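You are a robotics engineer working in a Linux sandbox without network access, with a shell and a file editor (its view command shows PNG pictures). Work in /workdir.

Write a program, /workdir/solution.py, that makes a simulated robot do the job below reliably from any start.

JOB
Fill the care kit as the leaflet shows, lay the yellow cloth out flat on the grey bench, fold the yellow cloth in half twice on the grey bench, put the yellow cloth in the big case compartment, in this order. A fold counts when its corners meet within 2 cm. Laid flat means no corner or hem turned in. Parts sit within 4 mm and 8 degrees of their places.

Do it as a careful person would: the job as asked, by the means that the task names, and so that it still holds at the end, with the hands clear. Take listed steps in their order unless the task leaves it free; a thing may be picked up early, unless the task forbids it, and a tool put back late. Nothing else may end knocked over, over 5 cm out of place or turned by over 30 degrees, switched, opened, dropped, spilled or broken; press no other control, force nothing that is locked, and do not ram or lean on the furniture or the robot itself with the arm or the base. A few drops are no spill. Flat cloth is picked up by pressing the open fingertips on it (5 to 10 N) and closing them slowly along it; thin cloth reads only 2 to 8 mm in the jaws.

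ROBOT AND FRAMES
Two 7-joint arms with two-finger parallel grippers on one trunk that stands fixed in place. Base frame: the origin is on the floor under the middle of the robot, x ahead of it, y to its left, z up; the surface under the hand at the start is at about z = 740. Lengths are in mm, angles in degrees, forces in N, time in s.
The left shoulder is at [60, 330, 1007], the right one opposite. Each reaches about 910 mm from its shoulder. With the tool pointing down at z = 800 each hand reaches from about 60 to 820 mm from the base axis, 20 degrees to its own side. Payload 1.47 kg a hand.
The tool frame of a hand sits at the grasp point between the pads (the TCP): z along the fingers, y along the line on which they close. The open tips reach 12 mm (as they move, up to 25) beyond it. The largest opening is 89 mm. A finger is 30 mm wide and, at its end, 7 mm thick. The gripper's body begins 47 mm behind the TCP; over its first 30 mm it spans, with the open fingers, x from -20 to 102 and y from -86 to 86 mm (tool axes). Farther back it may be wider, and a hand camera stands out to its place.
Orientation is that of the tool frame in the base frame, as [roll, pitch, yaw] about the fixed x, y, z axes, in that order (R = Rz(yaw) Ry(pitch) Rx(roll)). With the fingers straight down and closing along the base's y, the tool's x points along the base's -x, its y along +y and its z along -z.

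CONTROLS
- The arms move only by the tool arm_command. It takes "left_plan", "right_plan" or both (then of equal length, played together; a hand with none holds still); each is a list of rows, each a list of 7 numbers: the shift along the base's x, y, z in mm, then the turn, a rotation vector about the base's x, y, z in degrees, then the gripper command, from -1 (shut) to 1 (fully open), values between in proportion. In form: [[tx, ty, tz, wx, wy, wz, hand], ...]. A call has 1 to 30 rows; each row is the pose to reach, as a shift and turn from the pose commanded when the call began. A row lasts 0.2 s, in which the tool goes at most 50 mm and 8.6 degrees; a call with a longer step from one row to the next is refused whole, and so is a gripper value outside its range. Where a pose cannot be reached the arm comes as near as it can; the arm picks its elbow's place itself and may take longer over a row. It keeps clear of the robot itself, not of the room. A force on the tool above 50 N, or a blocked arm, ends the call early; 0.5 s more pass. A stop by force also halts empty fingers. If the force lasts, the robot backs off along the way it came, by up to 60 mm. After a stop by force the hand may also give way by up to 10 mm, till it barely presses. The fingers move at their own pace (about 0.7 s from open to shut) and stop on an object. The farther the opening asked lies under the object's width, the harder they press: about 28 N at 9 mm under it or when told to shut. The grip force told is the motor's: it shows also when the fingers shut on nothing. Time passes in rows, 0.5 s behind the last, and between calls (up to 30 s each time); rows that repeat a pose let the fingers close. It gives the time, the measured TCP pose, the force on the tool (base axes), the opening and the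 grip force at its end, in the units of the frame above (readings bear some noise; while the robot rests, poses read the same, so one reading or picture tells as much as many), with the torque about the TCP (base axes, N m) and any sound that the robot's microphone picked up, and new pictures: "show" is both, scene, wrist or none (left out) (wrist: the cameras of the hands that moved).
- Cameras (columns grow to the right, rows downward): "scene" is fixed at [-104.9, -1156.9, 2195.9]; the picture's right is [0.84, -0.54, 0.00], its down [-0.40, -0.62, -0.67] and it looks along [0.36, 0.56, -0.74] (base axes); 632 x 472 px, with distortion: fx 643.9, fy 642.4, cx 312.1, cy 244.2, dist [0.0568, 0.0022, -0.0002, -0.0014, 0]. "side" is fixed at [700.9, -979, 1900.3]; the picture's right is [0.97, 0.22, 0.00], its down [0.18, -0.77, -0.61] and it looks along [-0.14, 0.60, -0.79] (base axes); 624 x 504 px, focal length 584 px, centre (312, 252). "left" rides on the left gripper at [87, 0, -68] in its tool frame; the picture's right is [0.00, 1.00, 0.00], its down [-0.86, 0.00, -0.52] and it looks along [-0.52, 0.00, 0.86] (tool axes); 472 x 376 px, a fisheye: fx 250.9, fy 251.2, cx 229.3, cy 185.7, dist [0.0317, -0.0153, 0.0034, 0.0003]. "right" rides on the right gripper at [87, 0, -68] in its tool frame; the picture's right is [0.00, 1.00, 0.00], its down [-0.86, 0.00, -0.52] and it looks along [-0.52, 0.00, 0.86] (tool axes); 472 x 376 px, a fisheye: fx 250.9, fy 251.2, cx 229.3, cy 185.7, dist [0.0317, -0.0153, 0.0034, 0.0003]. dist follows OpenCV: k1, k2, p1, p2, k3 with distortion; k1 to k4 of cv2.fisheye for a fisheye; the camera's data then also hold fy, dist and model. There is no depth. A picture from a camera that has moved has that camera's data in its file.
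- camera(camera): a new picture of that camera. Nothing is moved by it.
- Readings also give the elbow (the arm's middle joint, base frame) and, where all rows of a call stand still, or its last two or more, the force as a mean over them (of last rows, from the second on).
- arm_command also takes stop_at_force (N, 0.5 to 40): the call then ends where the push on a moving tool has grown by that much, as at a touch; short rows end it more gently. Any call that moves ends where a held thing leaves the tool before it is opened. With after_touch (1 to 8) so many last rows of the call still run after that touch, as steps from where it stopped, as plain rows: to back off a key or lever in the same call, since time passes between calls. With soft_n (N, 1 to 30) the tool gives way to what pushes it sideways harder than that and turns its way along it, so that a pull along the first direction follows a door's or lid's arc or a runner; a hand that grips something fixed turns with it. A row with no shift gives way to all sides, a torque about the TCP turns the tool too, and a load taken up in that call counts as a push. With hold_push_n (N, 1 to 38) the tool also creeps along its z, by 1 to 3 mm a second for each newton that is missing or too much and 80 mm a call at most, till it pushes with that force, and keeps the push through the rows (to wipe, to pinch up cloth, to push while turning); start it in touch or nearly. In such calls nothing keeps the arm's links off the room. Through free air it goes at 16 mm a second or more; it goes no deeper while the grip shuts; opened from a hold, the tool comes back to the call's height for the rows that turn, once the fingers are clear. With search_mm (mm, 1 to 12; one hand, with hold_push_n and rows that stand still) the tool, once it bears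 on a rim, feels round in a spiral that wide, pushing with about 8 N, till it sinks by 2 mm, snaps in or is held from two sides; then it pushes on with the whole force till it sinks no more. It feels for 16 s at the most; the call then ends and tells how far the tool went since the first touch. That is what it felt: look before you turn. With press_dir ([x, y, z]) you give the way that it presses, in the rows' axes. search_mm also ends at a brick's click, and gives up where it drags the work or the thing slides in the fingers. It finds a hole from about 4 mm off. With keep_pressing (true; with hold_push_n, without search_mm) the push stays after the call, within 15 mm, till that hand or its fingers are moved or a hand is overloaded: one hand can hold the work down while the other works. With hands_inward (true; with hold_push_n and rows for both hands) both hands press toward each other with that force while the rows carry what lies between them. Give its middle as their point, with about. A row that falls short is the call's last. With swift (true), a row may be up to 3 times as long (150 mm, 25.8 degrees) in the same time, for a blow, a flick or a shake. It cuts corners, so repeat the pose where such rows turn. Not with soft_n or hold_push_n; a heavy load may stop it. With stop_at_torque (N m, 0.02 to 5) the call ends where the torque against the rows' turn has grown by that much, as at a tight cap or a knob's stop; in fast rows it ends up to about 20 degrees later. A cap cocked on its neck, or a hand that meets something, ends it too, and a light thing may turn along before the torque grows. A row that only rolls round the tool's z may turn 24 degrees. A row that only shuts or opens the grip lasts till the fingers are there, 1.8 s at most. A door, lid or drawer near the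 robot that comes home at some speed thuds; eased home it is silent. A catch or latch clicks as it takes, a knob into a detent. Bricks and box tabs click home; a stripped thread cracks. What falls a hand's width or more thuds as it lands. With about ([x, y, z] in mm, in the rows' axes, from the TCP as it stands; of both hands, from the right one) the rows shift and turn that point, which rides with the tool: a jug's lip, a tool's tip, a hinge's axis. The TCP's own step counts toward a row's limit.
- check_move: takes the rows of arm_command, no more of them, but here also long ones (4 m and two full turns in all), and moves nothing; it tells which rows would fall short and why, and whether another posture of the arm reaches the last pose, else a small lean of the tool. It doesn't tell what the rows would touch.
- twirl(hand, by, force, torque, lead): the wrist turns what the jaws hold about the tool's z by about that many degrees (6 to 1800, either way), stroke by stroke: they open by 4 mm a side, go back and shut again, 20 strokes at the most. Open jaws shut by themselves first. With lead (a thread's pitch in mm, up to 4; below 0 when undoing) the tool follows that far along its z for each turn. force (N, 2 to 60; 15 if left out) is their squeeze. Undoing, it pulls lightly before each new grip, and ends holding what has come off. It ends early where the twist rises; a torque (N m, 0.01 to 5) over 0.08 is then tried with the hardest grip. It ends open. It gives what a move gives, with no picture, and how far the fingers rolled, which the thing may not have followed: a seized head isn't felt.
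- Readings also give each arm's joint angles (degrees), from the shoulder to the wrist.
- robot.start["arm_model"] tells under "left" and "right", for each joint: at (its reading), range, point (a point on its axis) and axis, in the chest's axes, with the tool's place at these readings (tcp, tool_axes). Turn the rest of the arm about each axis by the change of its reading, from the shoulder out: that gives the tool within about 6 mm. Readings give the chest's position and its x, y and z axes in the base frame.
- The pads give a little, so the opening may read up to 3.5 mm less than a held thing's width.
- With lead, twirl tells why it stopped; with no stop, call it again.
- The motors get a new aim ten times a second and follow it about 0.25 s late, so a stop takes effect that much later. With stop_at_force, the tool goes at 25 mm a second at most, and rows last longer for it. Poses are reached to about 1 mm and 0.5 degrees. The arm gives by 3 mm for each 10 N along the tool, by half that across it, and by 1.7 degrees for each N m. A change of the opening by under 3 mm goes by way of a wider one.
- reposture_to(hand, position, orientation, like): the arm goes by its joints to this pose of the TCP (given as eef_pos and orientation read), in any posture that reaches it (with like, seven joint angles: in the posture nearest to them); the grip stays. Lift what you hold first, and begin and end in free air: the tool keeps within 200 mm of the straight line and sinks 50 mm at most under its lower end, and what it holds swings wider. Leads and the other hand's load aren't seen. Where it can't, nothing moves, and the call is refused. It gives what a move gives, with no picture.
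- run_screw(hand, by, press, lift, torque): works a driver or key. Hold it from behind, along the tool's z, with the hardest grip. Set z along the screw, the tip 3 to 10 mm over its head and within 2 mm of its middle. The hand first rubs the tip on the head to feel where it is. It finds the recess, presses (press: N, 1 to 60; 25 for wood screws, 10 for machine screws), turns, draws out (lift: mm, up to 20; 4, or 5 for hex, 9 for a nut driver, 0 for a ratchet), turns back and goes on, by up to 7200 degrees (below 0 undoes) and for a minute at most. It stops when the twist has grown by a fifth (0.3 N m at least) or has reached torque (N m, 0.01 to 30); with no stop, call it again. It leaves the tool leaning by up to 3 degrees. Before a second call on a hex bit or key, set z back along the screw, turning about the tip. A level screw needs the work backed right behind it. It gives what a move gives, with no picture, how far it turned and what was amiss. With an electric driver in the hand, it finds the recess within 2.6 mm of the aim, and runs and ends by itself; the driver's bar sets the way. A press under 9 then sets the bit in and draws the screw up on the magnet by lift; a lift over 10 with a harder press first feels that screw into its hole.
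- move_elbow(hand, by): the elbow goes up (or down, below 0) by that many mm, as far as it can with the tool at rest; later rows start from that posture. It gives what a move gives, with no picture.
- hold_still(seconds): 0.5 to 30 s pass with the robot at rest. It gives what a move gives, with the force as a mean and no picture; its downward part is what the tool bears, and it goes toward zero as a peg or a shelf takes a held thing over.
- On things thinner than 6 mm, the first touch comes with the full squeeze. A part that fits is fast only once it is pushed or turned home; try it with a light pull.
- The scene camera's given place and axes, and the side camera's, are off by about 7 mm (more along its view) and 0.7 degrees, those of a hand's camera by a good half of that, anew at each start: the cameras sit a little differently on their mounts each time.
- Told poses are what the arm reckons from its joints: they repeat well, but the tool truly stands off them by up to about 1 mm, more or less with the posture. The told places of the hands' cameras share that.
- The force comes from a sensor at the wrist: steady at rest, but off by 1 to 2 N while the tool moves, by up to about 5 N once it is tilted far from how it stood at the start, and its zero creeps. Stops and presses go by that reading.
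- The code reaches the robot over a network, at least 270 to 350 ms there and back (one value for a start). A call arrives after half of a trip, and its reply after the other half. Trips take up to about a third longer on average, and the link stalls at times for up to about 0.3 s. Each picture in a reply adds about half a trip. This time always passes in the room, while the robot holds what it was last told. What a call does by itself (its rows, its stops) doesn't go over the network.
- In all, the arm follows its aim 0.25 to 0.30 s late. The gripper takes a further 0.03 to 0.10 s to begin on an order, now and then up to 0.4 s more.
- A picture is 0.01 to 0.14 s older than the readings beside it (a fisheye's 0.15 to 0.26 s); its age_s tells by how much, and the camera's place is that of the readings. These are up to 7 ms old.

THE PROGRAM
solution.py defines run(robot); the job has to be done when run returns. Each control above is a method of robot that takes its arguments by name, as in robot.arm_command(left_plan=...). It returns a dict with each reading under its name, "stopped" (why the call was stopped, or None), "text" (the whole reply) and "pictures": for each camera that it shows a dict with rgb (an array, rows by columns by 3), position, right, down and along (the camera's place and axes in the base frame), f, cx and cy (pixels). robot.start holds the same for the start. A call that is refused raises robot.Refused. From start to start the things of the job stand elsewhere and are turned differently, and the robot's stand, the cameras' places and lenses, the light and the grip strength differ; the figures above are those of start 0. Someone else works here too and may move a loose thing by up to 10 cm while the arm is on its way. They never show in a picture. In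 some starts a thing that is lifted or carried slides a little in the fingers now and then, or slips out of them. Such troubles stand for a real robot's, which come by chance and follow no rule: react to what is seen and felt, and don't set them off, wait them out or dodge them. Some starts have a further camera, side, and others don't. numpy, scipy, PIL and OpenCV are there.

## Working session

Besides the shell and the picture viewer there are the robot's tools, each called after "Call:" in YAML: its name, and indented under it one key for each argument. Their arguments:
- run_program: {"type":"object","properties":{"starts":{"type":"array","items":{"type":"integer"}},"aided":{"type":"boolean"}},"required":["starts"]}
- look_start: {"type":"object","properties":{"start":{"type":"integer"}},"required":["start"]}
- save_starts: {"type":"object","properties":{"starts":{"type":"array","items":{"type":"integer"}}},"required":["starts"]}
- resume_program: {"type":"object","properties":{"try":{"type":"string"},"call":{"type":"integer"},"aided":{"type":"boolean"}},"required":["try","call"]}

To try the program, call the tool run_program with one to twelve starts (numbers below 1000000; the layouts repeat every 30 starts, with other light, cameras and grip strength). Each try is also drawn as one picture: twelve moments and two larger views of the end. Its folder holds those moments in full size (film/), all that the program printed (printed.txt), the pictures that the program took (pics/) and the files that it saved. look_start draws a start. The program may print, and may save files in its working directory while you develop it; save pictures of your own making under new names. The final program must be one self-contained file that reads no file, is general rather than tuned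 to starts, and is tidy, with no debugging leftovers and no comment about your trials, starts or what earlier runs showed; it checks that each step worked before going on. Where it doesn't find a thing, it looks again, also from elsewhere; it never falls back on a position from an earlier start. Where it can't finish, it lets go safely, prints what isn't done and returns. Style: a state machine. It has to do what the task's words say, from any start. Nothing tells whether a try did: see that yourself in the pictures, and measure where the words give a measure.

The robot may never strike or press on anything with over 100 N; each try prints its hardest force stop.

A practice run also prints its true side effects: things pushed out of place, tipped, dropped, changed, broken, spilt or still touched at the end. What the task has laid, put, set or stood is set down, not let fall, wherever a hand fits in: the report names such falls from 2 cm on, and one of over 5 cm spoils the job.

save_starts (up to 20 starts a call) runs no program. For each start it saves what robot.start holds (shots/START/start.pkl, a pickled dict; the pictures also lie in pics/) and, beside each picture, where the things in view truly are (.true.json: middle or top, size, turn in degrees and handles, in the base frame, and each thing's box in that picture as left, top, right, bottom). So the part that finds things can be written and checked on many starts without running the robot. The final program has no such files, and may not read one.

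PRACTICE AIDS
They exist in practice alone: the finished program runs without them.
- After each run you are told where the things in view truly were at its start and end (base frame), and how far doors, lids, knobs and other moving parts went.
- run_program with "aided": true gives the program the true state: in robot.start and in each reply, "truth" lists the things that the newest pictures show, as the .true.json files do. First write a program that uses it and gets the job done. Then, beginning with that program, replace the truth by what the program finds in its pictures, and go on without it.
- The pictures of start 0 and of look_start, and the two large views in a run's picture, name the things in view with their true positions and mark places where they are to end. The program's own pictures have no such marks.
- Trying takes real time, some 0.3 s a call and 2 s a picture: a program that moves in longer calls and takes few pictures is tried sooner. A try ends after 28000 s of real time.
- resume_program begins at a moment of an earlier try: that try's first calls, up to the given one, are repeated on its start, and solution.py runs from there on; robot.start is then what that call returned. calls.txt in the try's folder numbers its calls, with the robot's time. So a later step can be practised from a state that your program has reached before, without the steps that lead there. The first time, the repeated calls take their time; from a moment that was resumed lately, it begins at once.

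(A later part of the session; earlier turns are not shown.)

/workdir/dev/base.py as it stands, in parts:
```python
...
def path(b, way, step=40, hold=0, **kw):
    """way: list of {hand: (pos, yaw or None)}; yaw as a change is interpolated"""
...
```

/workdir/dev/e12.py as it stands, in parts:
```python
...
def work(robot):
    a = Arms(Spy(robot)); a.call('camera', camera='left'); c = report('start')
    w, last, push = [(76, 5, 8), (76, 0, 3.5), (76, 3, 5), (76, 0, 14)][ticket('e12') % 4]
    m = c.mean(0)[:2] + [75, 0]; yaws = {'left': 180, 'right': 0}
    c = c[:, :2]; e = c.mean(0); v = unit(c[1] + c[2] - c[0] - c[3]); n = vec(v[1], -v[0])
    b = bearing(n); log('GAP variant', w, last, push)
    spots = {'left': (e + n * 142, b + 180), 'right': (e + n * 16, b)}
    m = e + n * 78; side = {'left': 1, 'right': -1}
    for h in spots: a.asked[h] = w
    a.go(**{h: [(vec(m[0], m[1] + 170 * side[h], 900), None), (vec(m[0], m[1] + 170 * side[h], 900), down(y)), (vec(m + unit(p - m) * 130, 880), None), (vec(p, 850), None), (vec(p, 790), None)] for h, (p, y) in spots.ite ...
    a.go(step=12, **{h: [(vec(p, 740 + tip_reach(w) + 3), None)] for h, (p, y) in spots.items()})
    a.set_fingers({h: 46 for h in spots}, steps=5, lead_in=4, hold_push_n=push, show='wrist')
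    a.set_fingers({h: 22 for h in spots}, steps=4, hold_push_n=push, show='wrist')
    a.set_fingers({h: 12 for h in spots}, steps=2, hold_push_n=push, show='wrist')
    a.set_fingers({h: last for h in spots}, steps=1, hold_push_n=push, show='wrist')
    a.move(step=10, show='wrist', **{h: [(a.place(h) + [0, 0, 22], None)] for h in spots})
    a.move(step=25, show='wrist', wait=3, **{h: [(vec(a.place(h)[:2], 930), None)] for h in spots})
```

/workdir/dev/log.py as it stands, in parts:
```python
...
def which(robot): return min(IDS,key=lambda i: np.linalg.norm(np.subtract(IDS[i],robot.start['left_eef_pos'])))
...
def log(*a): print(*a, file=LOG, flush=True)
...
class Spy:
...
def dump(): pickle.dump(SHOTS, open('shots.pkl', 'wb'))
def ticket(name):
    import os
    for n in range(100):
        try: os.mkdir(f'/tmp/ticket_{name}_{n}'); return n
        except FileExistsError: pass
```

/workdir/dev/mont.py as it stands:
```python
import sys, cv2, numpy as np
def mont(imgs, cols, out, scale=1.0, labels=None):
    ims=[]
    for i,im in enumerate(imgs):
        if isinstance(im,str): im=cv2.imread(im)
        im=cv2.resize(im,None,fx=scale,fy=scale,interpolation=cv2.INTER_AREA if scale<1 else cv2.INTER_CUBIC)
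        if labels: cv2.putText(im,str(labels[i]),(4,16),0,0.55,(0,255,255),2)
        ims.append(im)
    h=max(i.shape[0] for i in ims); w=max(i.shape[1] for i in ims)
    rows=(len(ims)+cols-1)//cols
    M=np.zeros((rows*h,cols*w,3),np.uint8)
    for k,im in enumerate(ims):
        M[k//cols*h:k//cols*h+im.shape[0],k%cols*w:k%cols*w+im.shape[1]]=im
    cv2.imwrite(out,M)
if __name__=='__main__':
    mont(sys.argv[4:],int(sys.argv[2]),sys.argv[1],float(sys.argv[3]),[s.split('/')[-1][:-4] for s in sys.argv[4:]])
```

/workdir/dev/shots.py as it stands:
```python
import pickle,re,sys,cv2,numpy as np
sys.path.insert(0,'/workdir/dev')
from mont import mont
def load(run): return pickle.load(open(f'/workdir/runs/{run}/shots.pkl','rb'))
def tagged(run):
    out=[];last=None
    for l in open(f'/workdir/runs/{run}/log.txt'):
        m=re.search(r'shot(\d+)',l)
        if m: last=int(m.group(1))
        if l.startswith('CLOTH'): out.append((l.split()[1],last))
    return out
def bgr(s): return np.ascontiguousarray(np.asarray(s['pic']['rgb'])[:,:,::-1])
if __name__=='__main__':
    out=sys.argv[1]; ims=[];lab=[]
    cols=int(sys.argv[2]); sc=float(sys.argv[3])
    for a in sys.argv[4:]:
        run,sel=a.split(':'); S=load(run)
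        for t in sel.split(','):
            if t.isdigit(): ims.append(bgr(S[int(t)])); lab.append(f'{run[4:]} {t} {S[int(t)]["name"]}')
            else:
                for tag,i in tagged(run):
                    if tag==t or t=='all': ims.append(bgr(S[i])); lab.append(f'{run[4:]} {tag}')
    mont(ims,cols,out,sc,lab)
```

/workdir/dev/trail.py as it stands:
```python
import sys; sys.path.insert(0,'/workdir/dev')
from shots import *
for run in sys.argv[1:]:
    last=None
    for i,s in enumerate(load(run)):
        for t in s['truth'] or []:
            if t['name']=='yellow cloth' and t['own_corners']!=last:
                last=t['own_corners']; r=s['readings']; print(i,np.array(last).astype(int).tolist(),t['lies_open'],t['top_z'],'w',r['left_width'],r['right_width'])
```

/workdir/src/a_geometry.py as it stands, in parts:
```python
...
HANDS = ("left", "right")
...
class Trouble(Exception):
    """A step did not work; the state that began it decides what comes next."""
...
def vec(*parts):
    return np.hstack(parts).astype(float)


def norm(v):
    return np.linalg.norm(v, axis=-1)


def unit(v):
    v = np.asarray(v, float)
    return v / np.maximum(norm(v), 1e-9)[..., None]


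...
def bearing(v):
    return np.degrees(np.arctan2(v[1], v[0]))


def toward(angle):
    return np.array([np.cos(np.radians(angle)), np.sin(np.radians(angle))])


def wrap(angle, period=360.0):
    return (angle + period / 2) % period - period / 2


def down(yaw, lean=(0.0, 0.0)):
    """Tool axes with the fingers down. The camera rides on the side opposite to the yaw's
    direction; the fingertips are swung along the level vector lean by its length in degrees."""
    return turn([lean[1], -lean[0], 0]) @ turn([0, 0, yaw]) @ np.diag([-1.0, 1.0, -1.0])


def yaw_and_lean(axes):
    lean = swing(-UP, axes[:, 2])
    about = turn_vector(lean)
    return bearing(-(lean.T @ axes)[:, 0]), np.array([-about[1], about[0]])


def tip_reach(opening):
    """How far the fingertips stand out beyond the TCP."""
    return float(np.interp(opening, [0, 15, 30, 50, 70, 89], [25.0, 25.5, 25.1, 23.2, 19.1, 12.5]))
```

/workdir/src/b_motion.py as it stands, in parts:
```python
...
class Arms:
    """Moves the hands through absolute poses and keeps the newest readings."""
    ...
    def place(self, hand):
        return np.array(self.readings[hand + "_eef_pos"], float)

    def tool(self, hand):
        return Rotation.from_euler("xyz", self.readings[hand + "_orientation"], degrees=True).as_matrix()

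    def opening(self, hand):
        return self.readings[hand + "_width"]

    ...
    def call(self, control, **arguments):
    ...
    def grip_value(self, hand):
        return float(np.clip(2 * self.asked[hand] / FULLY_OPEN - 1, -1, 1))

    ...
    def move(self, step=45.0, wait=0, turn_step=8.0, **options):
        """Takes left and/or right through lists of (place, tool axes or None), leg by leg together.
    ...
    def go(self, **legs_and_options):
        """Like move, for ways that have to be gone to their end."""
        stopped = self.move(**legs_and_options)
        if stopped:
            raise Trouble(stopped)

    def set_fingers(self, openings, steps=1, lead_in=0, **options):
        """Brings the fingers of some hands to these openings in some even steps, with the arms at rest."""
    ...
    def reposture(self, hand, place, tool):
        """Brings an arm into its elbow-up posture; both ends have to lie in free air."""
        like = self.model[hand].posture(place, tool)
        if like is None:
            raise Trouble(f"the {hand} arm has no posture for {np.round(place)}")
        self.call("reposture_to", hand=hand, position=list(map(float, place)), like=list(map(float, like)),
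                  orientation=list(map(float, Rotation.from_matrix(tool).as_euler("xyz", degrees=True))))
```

View /workdir/v/a.png

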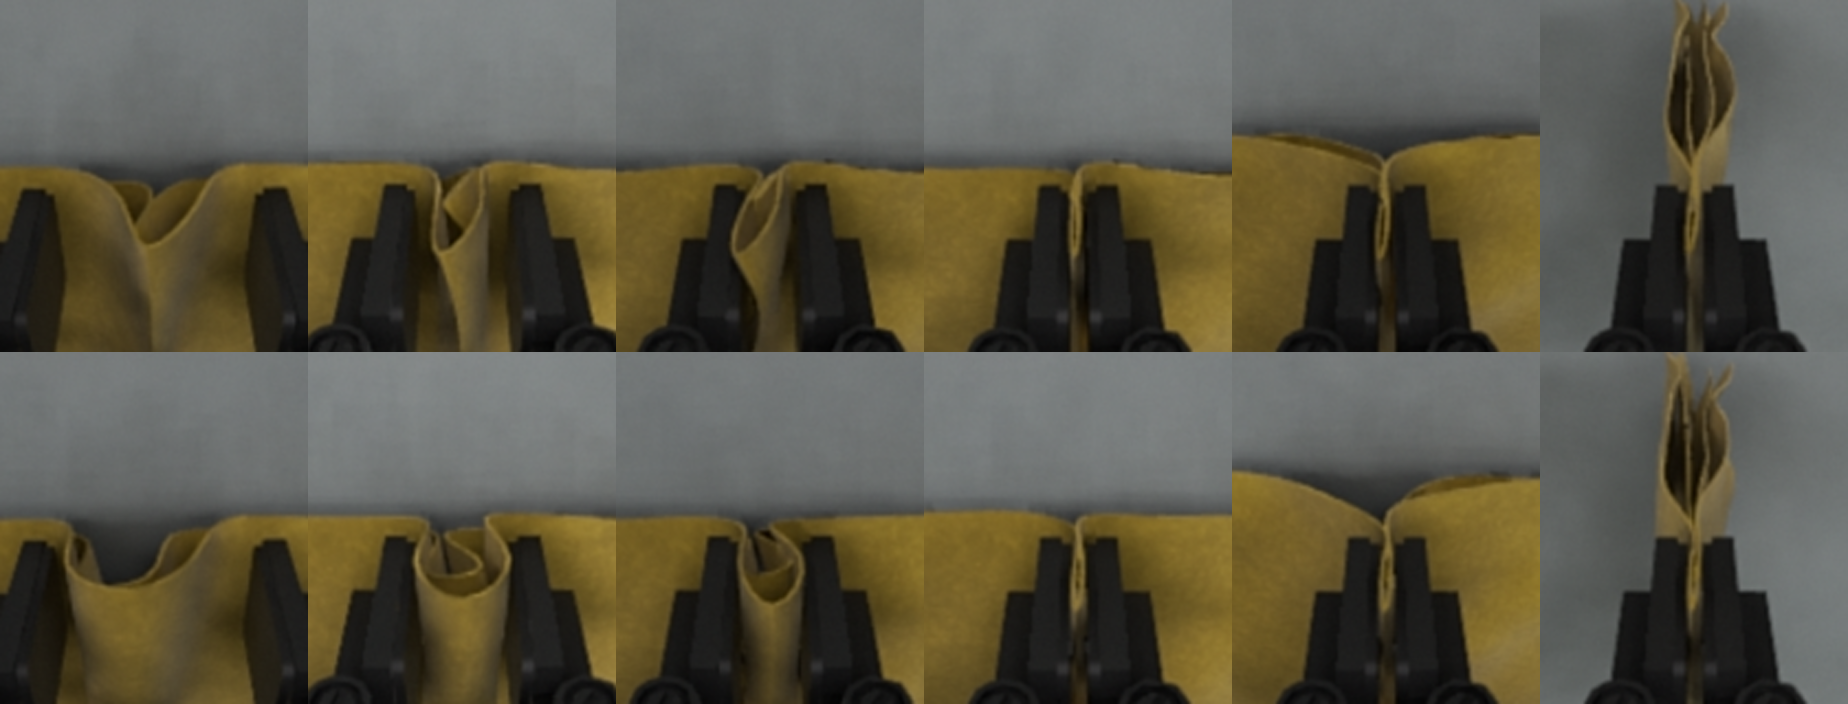

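```bash
cd /workdir; python3 dev/trail.py 009_start3; python3 - <<'E'
s=open('dev/e12.py').read()
s=s.replace("[(76, 5, 8), (76, 0, 3.5), (76, 3, 5), (76, 0, 14)][ticket('e12') % 4]","[(76, 0, 2), (56, 0, 3), (86, 0, 3), (76, 0, 20)][ticket('e12b') % 4]").replace("{h: 46 for","{h: w - 24 for")
open('dev/e12.py','w').write(s)
E
./mk e12
```

```text
0 [[243, -36, 741], [241, 277, 744], [542, 283, 750], [547, -13, 753]] 0.93 757.0 w 88.7 88.7
2 [[255, -34, 741], [255, 278, 744], [529, 287, 744], [530, -20, 753]] 0.87 774.0 w 2.4 2.0
4 [[381, -32, 749], [372, 275, 751], [393, 285, 748], [405, -22, 751]] 0.1 905.0 w 2.4 2.0
7 [[310, -32, 741], [313, 279, 747], [311, 286, 741], [311, -26, 741]] 0.49 754.0 w 16.3 16.0
```

Call:
resume_program:
  try: "runs/009_start3"
  call: 37
  aided: true

```text
start 3: the program ran to its end; ended at 153 s after 10 calls; force stops 0; side effects: care cloth is still touched; picture: runs/019_start3/film.png
truly, at the start (base frame, mm): wax tin middle [533.0, -95.0, 765.0], turned 174.0 degrees; round sponge middle [491.0, -457.0, 755.0], turned -22.0 degrees; oil bottle middle [550.0, -432.0, 790.0], turned 93.0 degrees; grease tub middle [639.0, -154.0, 758.0], turned -89.0 degrees; paint bottle middle [477.0, -335.0, 777.0], turned 71.0 degrees; saddle brush middle [576.0, -334.0, 768.0], turned 103.0 degrees; yellow cloth middle [539.0, 314.0, 758.0], its own corners [[412.0, 306.0, 742.0], [515.0, 314.0, 741.0], [658.0, 398.0, 741.0], [546.0, 247.0, 741.0]], 25% lying open; grey bench top [585.0, -50.0, 740.0], turned -90.0 degrees; big case compartment top [343.0, -187.0, 757.0], turned -90.0 degrees; care kit work board middle [415.0, -250.0, 746.0], turned -90.0 degrees; care kit case middle [343.0, -250.0, 767.0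], turned -90.0 degrees; care kit leaflet middle [766.0, -254.0, 873.0], turned -94.0 degrees
truly, at the end (base frame, mm): wax tin middle [533.0, -95.0, 765.0], turned 174.0 degrees; round sponge middle [491.0, -457.0, 755.0], turned -22.0 degrees; oil bottle middle [550.0, -432.0, 790.0], turned 93.0 degrees; grease tub middle [639.0, -154.0, 758.0], turned -89.0 degrees; paint bottle middle [477.0, -335.0, 777.0], turned 71.0 degrees; saddle brush middle [576.0, -334.0, 768.0], turned 103.0 degrees; yellow cloth middle [386.0, 127.0, 849.0], its own corners [[307.0, 120.0, 779.0], [315.0, 145.0, 783.0], [321.0, 133.0, 762.0], [325.0, 125.0, 762.0]], 6% lying open; grey bench top [585.0, -50.0, 740.0], turned -90.0 degrees; big case compartment top [343.0, -187.0, 757.0], turned -90.0 degrees; care kit work board middle [415.0, -250.0, 746.0], turned -90.0 degrees
```

Call:
resume_program:
  try: "runs/009_start3"
  call: 37
  aided: true

```text
start 3: the program ran to its end; ended at 151 s after 10 calls; force stops 0; side effects: care cloth is still touched; picture: runs/020_start3/film.png
truly, at the start (base frame, mm): wax tin middle [533.0, -95.0, 765.0], turned 174.0 degrees; round sponge middle [491.0, -457.0, 755.0], turned -22.0 degrees; oil bottle middle [550.0, -432.0, 790.0], turned 93.0 degrees; grease tub middle [639.0, -154.0, 758.0], turned -89.0 degrees; paint bottle middle [477.0, -335.0, 777.0], turned 71.0 degrees; saddle brush middle [576.0, -334.0, 768.0], turned 103.0 degrees; yellow cloth middle [539.0, 314.0, 758.0], its own corners [[412.0, 306.0, 742.0], [515.0, 314.0, 741.0], [658.0, 398.0, 741.0], [546.0, 247.0, 741.0]], 25% lying open; grey bench top [585.0, -50.0, 740.0], turned -90.0 degrees; big case compartment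 top [343.0, -187.0, 757.0], turned -90.0 degrees; care kit work board middle [415.0, -250.0, 746.0], turned -90.0 degrees; care kit case middle [343.0, -250.0, 767.0], turned -90.0 degrees; care kit leaflet middle [766.0, -254.0, 873.0], turned -94.0 degrees
truly, at the end (base frame, mm): wax tin middle [533.0, -95.0, 765.0], turned 174.0 degrees; round sponge middle [491.0, -457.0, 755.0], turned -22.0 degrees; oil bottle middle [550.0, -432.0, 790.0], turned 93.0 degrees; grease tub middle [639.0, -154.0, 758.0], turned -89.0 degrees; paint bottle middle [477.0, -335.0, 777.0], turned 71.0 degrees; saddle brush middle [576.0, -334.0, 768.0], turned 103.0 degrees; yellow cloth middle [385.0, 127.0, 840.0], its own corners [[317.0, 119.0, 764.0], [311.0, 139.0, 772.0], [311.0, 132.0, 759.0], [318.0, 125.0, 760.0]], 6% lying open; grey bench top [585.0, -50.0, 740.0], turned -90.0 degrees; big case compartment top [343.0, -187.0, 757.0], turned -90.0 degrees; care kit work board middle [415.0, -250.0, 746.0], turned -90.0 degrees
```

```bash
cd /workdir; grep -hE "GAP|TROUBLE" runs/0{19,20}_start3/log.txt | cut -c1-200; python3 dev/trail.py 019_start3 020_start3;  python3 - <<'E'
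import sys; sys.path.insert(0,'dev')
from shots import *
A=load('019_start3');B=load('020_start3')
mont([bgr(s)[130:290,140:320] for s in A[2::2]+B[2::2]],6,'v/a.png',1.8)
E
```

```text
GAP variant 76 0 2
GAP variant 56 0 3
0 [[310, -32, 741], [313, 279, 747], [311, 286, 741], [311, -26, 741]] 0.51 753.0 w 16.3 16.0
2 [[309, -19, 741], [314, 268, 748], [312, 275, 741], [310, -14, 741]] 0.49 764.0 w 50.8 51.7
4 [[309, -5, 743], [313, 253, 747], [312, 263, 741], [312, -3, 742]] 0.43 773.0 w 20.7 20.4
6 [[310, -1, 744], [316, 251, 747], [316, 262, 742], [316, -2, 742]] 0.42 773.0 w 11.2 10.9
8 [[309, 0, 744], [316, 250, 747], [316, 262, 742], [316, -3, 743]] 0.42 773.0 w 3.6 3.2
10 [[308, 5, 743], [316, 246, 746], [317, 258, 741], [315, 0, 742]] 0.41 795.0 w 3.6 3.2
12 [[307, 121, 779], [315, 143, 783], [321, 131, 762], [325, 123, 762]] 0.06 935.0 w 3.6 3.2
0 [[310, -32, 741], [313, 279, 747], [311, 286, 741], [311, -26, 741]] 0.51 753.0 w 16.3 16.0
2 [[309, -19, 741], [313, 268, 747], [311, 275, 741], [310, -13, 741]] 0.49 760.0 w 30.8 30.8
4 [[309, -15, 741], [312, 262, 747], [310, 269, 741], [310, -10, 741]] 0.46 761.0 w 20.4 21.2
6 [[315, -16, 741], [313, 259, 747], [311, 267, 741], [315, -11, 741]] 0.46 762.0 w 11.2 11.6
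8 [[321, -12, 743], [313, 257, 747], [311, 265, 741], [321, -11, 742]] 0.44 766.0 w 3.2 4.4
10 [[318, -6, 742], [299, 238, 747], [295, 245, 741], [319, -7, 742]] 0.41 786.0 w 3.2 3.6
12 [[317, 119, 764], [311, 139, 773], [311, 132, 760], [318, 126, 761]] 0.06 922.0 w 3.2 3.6
```

View /workdir/v/a.png

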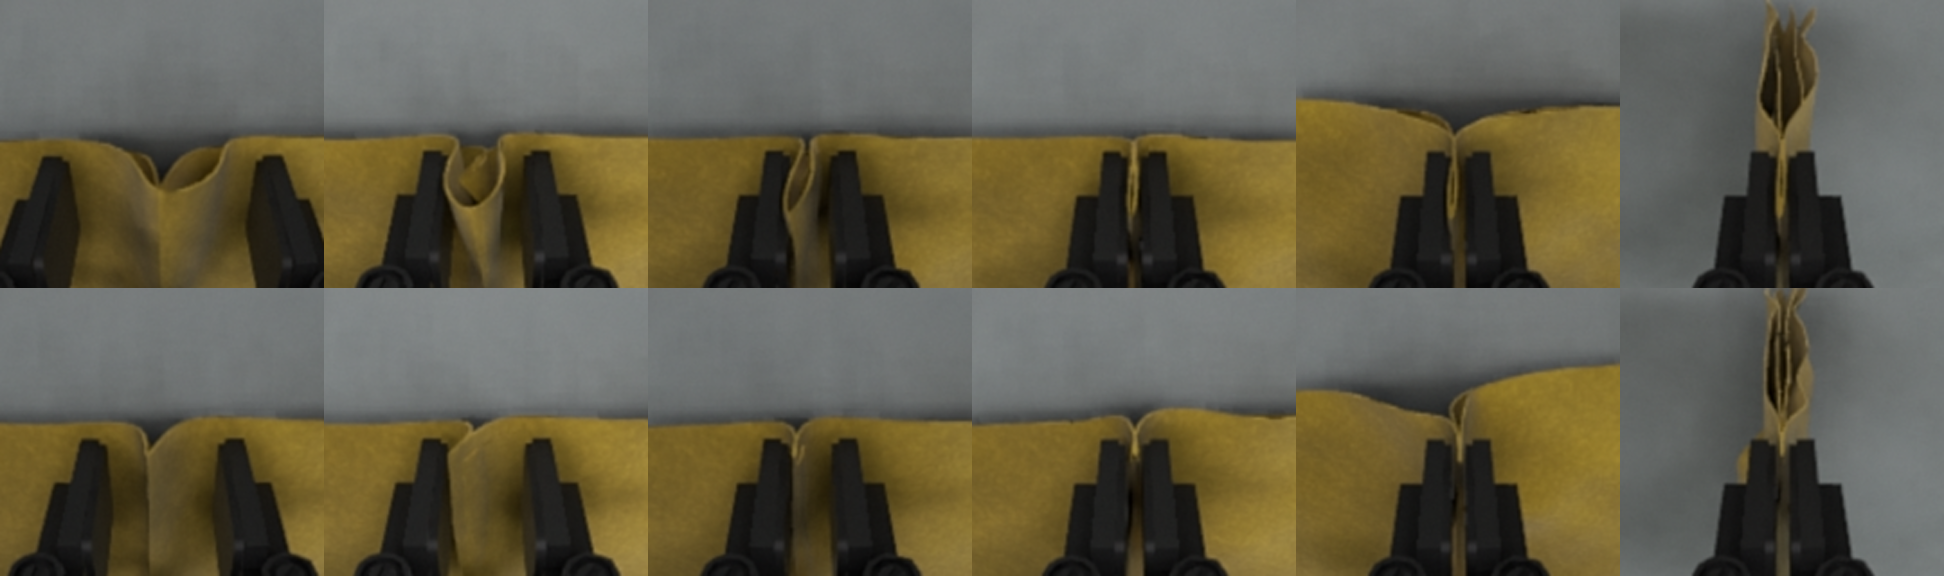

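```bash
cd /workdir; cat > dev/c.py <<'E'

def corners(): return np.array(TRUTH['yellow cloth']['own_corners'], float)
def report(tag):
    t = TRUTH['yellow cloth']; c = corners()
    log('CLOTH', tag, c.astype(int).tolist(), t['lies_open'], t['top_z'])
    return c
def gaps(tag):
    c = corners(); log('GAP', tag, {f'{i}{j}': int(norm(c[i] - c[j])) for i, j in ((0, 3), (1, 2), (0, 1), (2, 3), (0, 2), (1, 3))})
SIDE = {'left': 1, 'right': -1}
def line(a):
    d = (a.place('left') - a.place('right'))[:2]
    return (a.place('left') + a.place('right')) / 2, bearing(d), norm(d) / 2
def apart(a, ctr, z=930):
    m, b, half = line(a)
    a.go(**{h: [(vec(a.place(h)[:2], max(a.place(h)[2], 850)), None), (vec(m[:2] + s * toward(b) * max(half, 140), max(a.place(h)[2], 880)), None), (vec(ctr[0], ctr[1] + 175 * s, z), None)] for h, s in SIDE.items()})
def look(a, ctr, tag):
    apart(a, ctr)
    a.asked['left'] = 88.8
    a.go(left=[(vec(ctr[0], ctr[1] + 60, 1020), down(-90))], right=[(vec(ctr[0], ctr[1] - 300, 980), None)], wait=1)
    a.call('camera', camera='left')
    return report(tag)
def approach(a, spots, w, thick):
    """spots: hand -> (tip place xy, tool axes)"""
    for h in spots: a.asked[h] = w
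    m = np.mean([p for p, R in spots.values()], axis=0)
    if len(spots) == 2:
        a.go(**{h: [(vec(m[0], m[1] + 175 * SIDE[h], 900), None), (vec(m[0], m[1] + 175 * SIDE[h], 900), R), (vec(m + unit(p - m) * max(130, norm(p - m)), 880), None)] for h, (p, R) in spots.items()})
    tcp = {h: vec(p, 740 + thick + 1.5) - R[:, 2] * tip_reach(w) for h, (p, R) in spots.items()}
    a.go(**{h: [(tcp[h] + [0, 0, 80], R), (tcp[h] + [0, 0, 22], None)] for h, (p, R) in spots.items()})
    a.go(step=11, **{h: [(tcp[h], None)] for h in spots})
def press(a, hands, push, w_end, shift=(0, 0), per=6, lead=4, **k):
    plans = {}
    for h in hands:
        w0 = a.asked[h] if a.asked[h] > 0 else a.opening(h); n = max(1, int(abs(w_end - w0) / per))
        d = shift[h] if isinstance(shift, dict) else shift
        plans[h + '_plan'] = [[0] * 6 + [a.grip_value(h)]] * lead + [[float(d[0] * f), float(d[1] * f), 0, 0, 0, 0, 2 * (w0 + (w_end - w0) * f) / 88.8 - 1] for f in [*np.arange(1, n + 1) / n, 1]]
        a.asked[h] = w_end
    n = max(map(len, plans.values()))
    a.call('arm_command', hold_push_n=push, **{h: p + p[-1:] * (n - len(p)) for h, p in plans.items()}, **k)
def lift(a, hands, by=22, **k):
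    a.move(step=10, **k, **{h: [(a.place(h) + [0, 0, by], None)] for h in hands})
    log('WIDTH', [a.opening(h) for h in hands])
    return all(a.opening(h) > 0.9 for h in hands)
def pinch(a, spots, w=40, push=7, thick=1, shift=(0, 0)):
    approach(a, spots, w, thick)
    press(a, spots, push, 0, shift, per=8 if thick == 1 else 6)
    return lift(a, spots)
def carry(a, way, half, b, yaws, out=0, **k):
    """way: list of (middle of the fingertips, lean vector)"""
    legs = {}
    for h, s in SIDE.items():
        legs[h] = []
        for m, lean in way:
            R = down(yaws[h], vec(lean) - s * toward(b) * (out if h == 'left' else 0))
            legs[h].append((vec(m) + vec(toward(b), 0) * half * s - 25 * R[:, 2], R))
    a.go(**legs, **k)
def lay(a, L, end, u, tilt, thick, floor=740, clear=20, drag=25, stretch=False, yaws=None, out=0, show=None):
    m, b, half = line(a); b2 = b + wrap(bearing(u) + 90 - b, 180)
    yaws = yaws or {h: yaw_and_lean(a.tool(h))[0] + b2 - b for h in HANDS}
    top = floor + L; s = end - u * (L + drag); z = (0, 0)
    a.go(step=25, **{h: [(vec(a.place(h)[:2], top + 25 + clear if L < 200 else 880), None)] for h in HANDS})
    if stretch: half = min(half, 115)
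    carry(a, [(vec(s - u * 15, top + clear), z)], half, b2, yaws, step=30, wait=2, out=out, **({'show': show} if show else {}))
    if stretch:
        a.move(step=4, stop_at_force=1.5, **{h: [(a.place(h) + vec(toward(b2), 0) * sd * (165 - half), None)] for h, sd in SIDE.items()})
        half = line(a)[2] - 3; log('SPAN', 2 * half)
    carry(a, [(vec(s - u * 15, top + 8), z), (vec(s, top - 12), z), (vec(s + u * (L - 25), floor + 25), -u * tilt * 0.8), (vec(end, floor + 2 + 1.5 * thick + tilt / 12), -u * tilt)], half, b2, yaws, step=18 if L < 200 else 28, wait=1, out=out)
def let_go(a, w=16, hands=HANDS):
    a.set_fingers({h: w for h in hands}, steps=1)
    a.go(step=12, **{h: [(a.place(h) - 40 * a.tool(h)[:, 2], None)] for h in hands})
def unpinch(a, w, shift, hands=HANDS, push=4):
    press(a, hands, push, w, shift, per=9)
    a.move(step=12, **{h: [(a.place(h) + [0, 0, 40], None)] for h in hands})
def run(robot):
    try: work(robot)
    except Trouble as t: log('TROUBLE', t)
    finally: dump()
E
cat > dev/e13.py <<'E'
STARTS = [1, 3, 4, 5, 7, 12, 14, 17, 19, 20, 21, 25]
def corner_spot(c, k, inset=24):
    d = unit(c[k][:2] - np.array(TRUTH['yellow cloth']['centre'][:2]))
    return c[k][:2] - inset * d, bearing(d)
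def work(robot):
    a = Arms(Spy(robot)); me = which(robot); idx = STARTS.index(me)
    cx, cy = TRUTH['care kit case']['centre'][:2]
    X, Y = cx + 45, cy + 410; ex, ey = vec(1, 0), vec(0, 1)
    a.reposture('right', vec(cx + 60, cy + 50, 1000), down(-60))
    c = corners()
    for attempt in range(3):
        p, y = corner_spot(c, 3)
        if pinch(a, {'left': (p, down(y))}):
            goal = p + np.clip(vec(X + 40, Y - 60) - p, [-100, -260], [50, -70])
            a.go(step=25, left=[(vec(goal, 775), None), (vec(goal, 768), None)])
            let_go(a, 30, ['left']); c = look(a, (X + 60, Y + 60), 'fetched'); break
        let_go(a, 30, ['left']); c = look(a, (X + 60, Y + 60), 'missed')
    for attempt in range(3):
        pl, yl = corner_spot(c, 2); pr, yr = corner_spot(c, 3)
        if pinch(a, {'left': (pl, down(yl + 180)), 'right': (pr, down(yr + 180))}): break
        a.go(**{h: [(vec(a.place(h)[:2], 769), None)] for h in HANDS}); let_go(a, 30); c = look(a, (X + 60, Y + 60), 'missed')
    lay(a, 280, vec(X + 130, Y), ex, 0, 1, stretch=True, yaws={'left': 225, 'right': 135})
    unpinch(a, 40, (0, 0))
    c = look(a, (X, Y), 'flat1')
    for attempt in range(2):
        if TRUTH['yellow cloth']['lies_open'] > 0.96: break
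        v = unit(c[2] - c[3])[:2]; u = vec(v[1], -v[0]); b = bearing(v); w = 36
        if pinch(a, {'left': (c[2, :2] - 18 * v - (8 + w / 2) * u, down(b + 180)), 'right': (c[3, :2] + 18 * v - (8 + w / 2) * u, down(b))}, w=w):
            lay(a, 268, vec(X + 112, Y), ex, 0, 1, stretch=True)
        else: a.go(**{h: [(vec(a.place(h)[:2], 768), None)] for h in HANDS})
        unpinch(a, w + 4, ex * (w / 2 + 4))
        c = look(a, (X, Y), 'flat2')
    if TRUTH['yellow cloth']['lies_open'] < 0.88: raise Trouble('not flat')
    c = c[:, :2]; v = unit(c[1] + c[2] - c[0] - c[3]); b = bearing(v)
    pinch(a, {'left': ((c[1] + c[2]) / 2 - 18 * v, down(b + 180)), 'right': ((c[0] + c[3]) / 2 + 18 * v, down(b))})
    lay(a, 140, vec(X + 60, Y), ex, 25, 1); let_go(a)
    c = look(a, (X, Y), 'fold1'); gaps('fold1')
    w, push, pre = [(44, 3, 0), (48, 5, 0), (52, 3, 0), (56, 3, 0), (56, 6, 0), (40, 4, 14)][idx % 6]; log('VARIANT', w, push, pre)
    c = c[:, :2]; v = unit(c[1] + c[2] - c[0] - c[3]); n = vec(v[1], -v[0]); e = c.mean(0); b = bearing(n)
    spots = {'left': (e + n * 142, down(b + 180)), 'right': (e + n * 16, down(b))}
    if pre:
        approach(a, spots, 72, 2); press(a, HANDS, 4, 72 - pre); lift(a, HANDS, 25); a.set_fingers({h: w for h in HANDS})
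        a.go(step=11, **{h: [(vec(a.place(h)[:2], 740 + tip_reach(w) + 3.5), None)] for h in HANDS})
        press(a, HANDS, push, 0); lift(a, HANDS)
    else: pinch(a, spots, w, push, 2)
    lay(a, 143, e + n * 79 + v * 65, v, 25, 2, show='wrist'); report('hang2'); let_go(a, 20)
    c = look(a, (X, Y), 'fold2'); gaps('fold2')
    d, lean = [(22, 5), (32, 5), (42, 5), (30, 0)][idx % 4]; w = d + 14; log('VARIANT carry', d, lean)
    k = c[:, :2].mean(0) + n * (153 - d + w / 2)
    pinch(a, {'left': (k + v * 141, down(b + 270, -n * lean)), 'right': (k + v * 15, down(b + 90, -n * lean))}, w, 5, 4, shift=-n * w / 2)
    lay(a, 156 - d, vec(cx + 78 - d, cy + 63), ex, 20, 4, floor=757, clear=45, drag=10, out=10 if cx > 400 else 0, show='wrist'); report('hang3'); let_go(a, 24)
    apart(a, (cx, cy + 130)); a.go(right=[(vec(cx, cy + 23, 950), None)], show='wrist'); report('case'); gaps('case')
E
./mk e13
```

```text
(no output)
```

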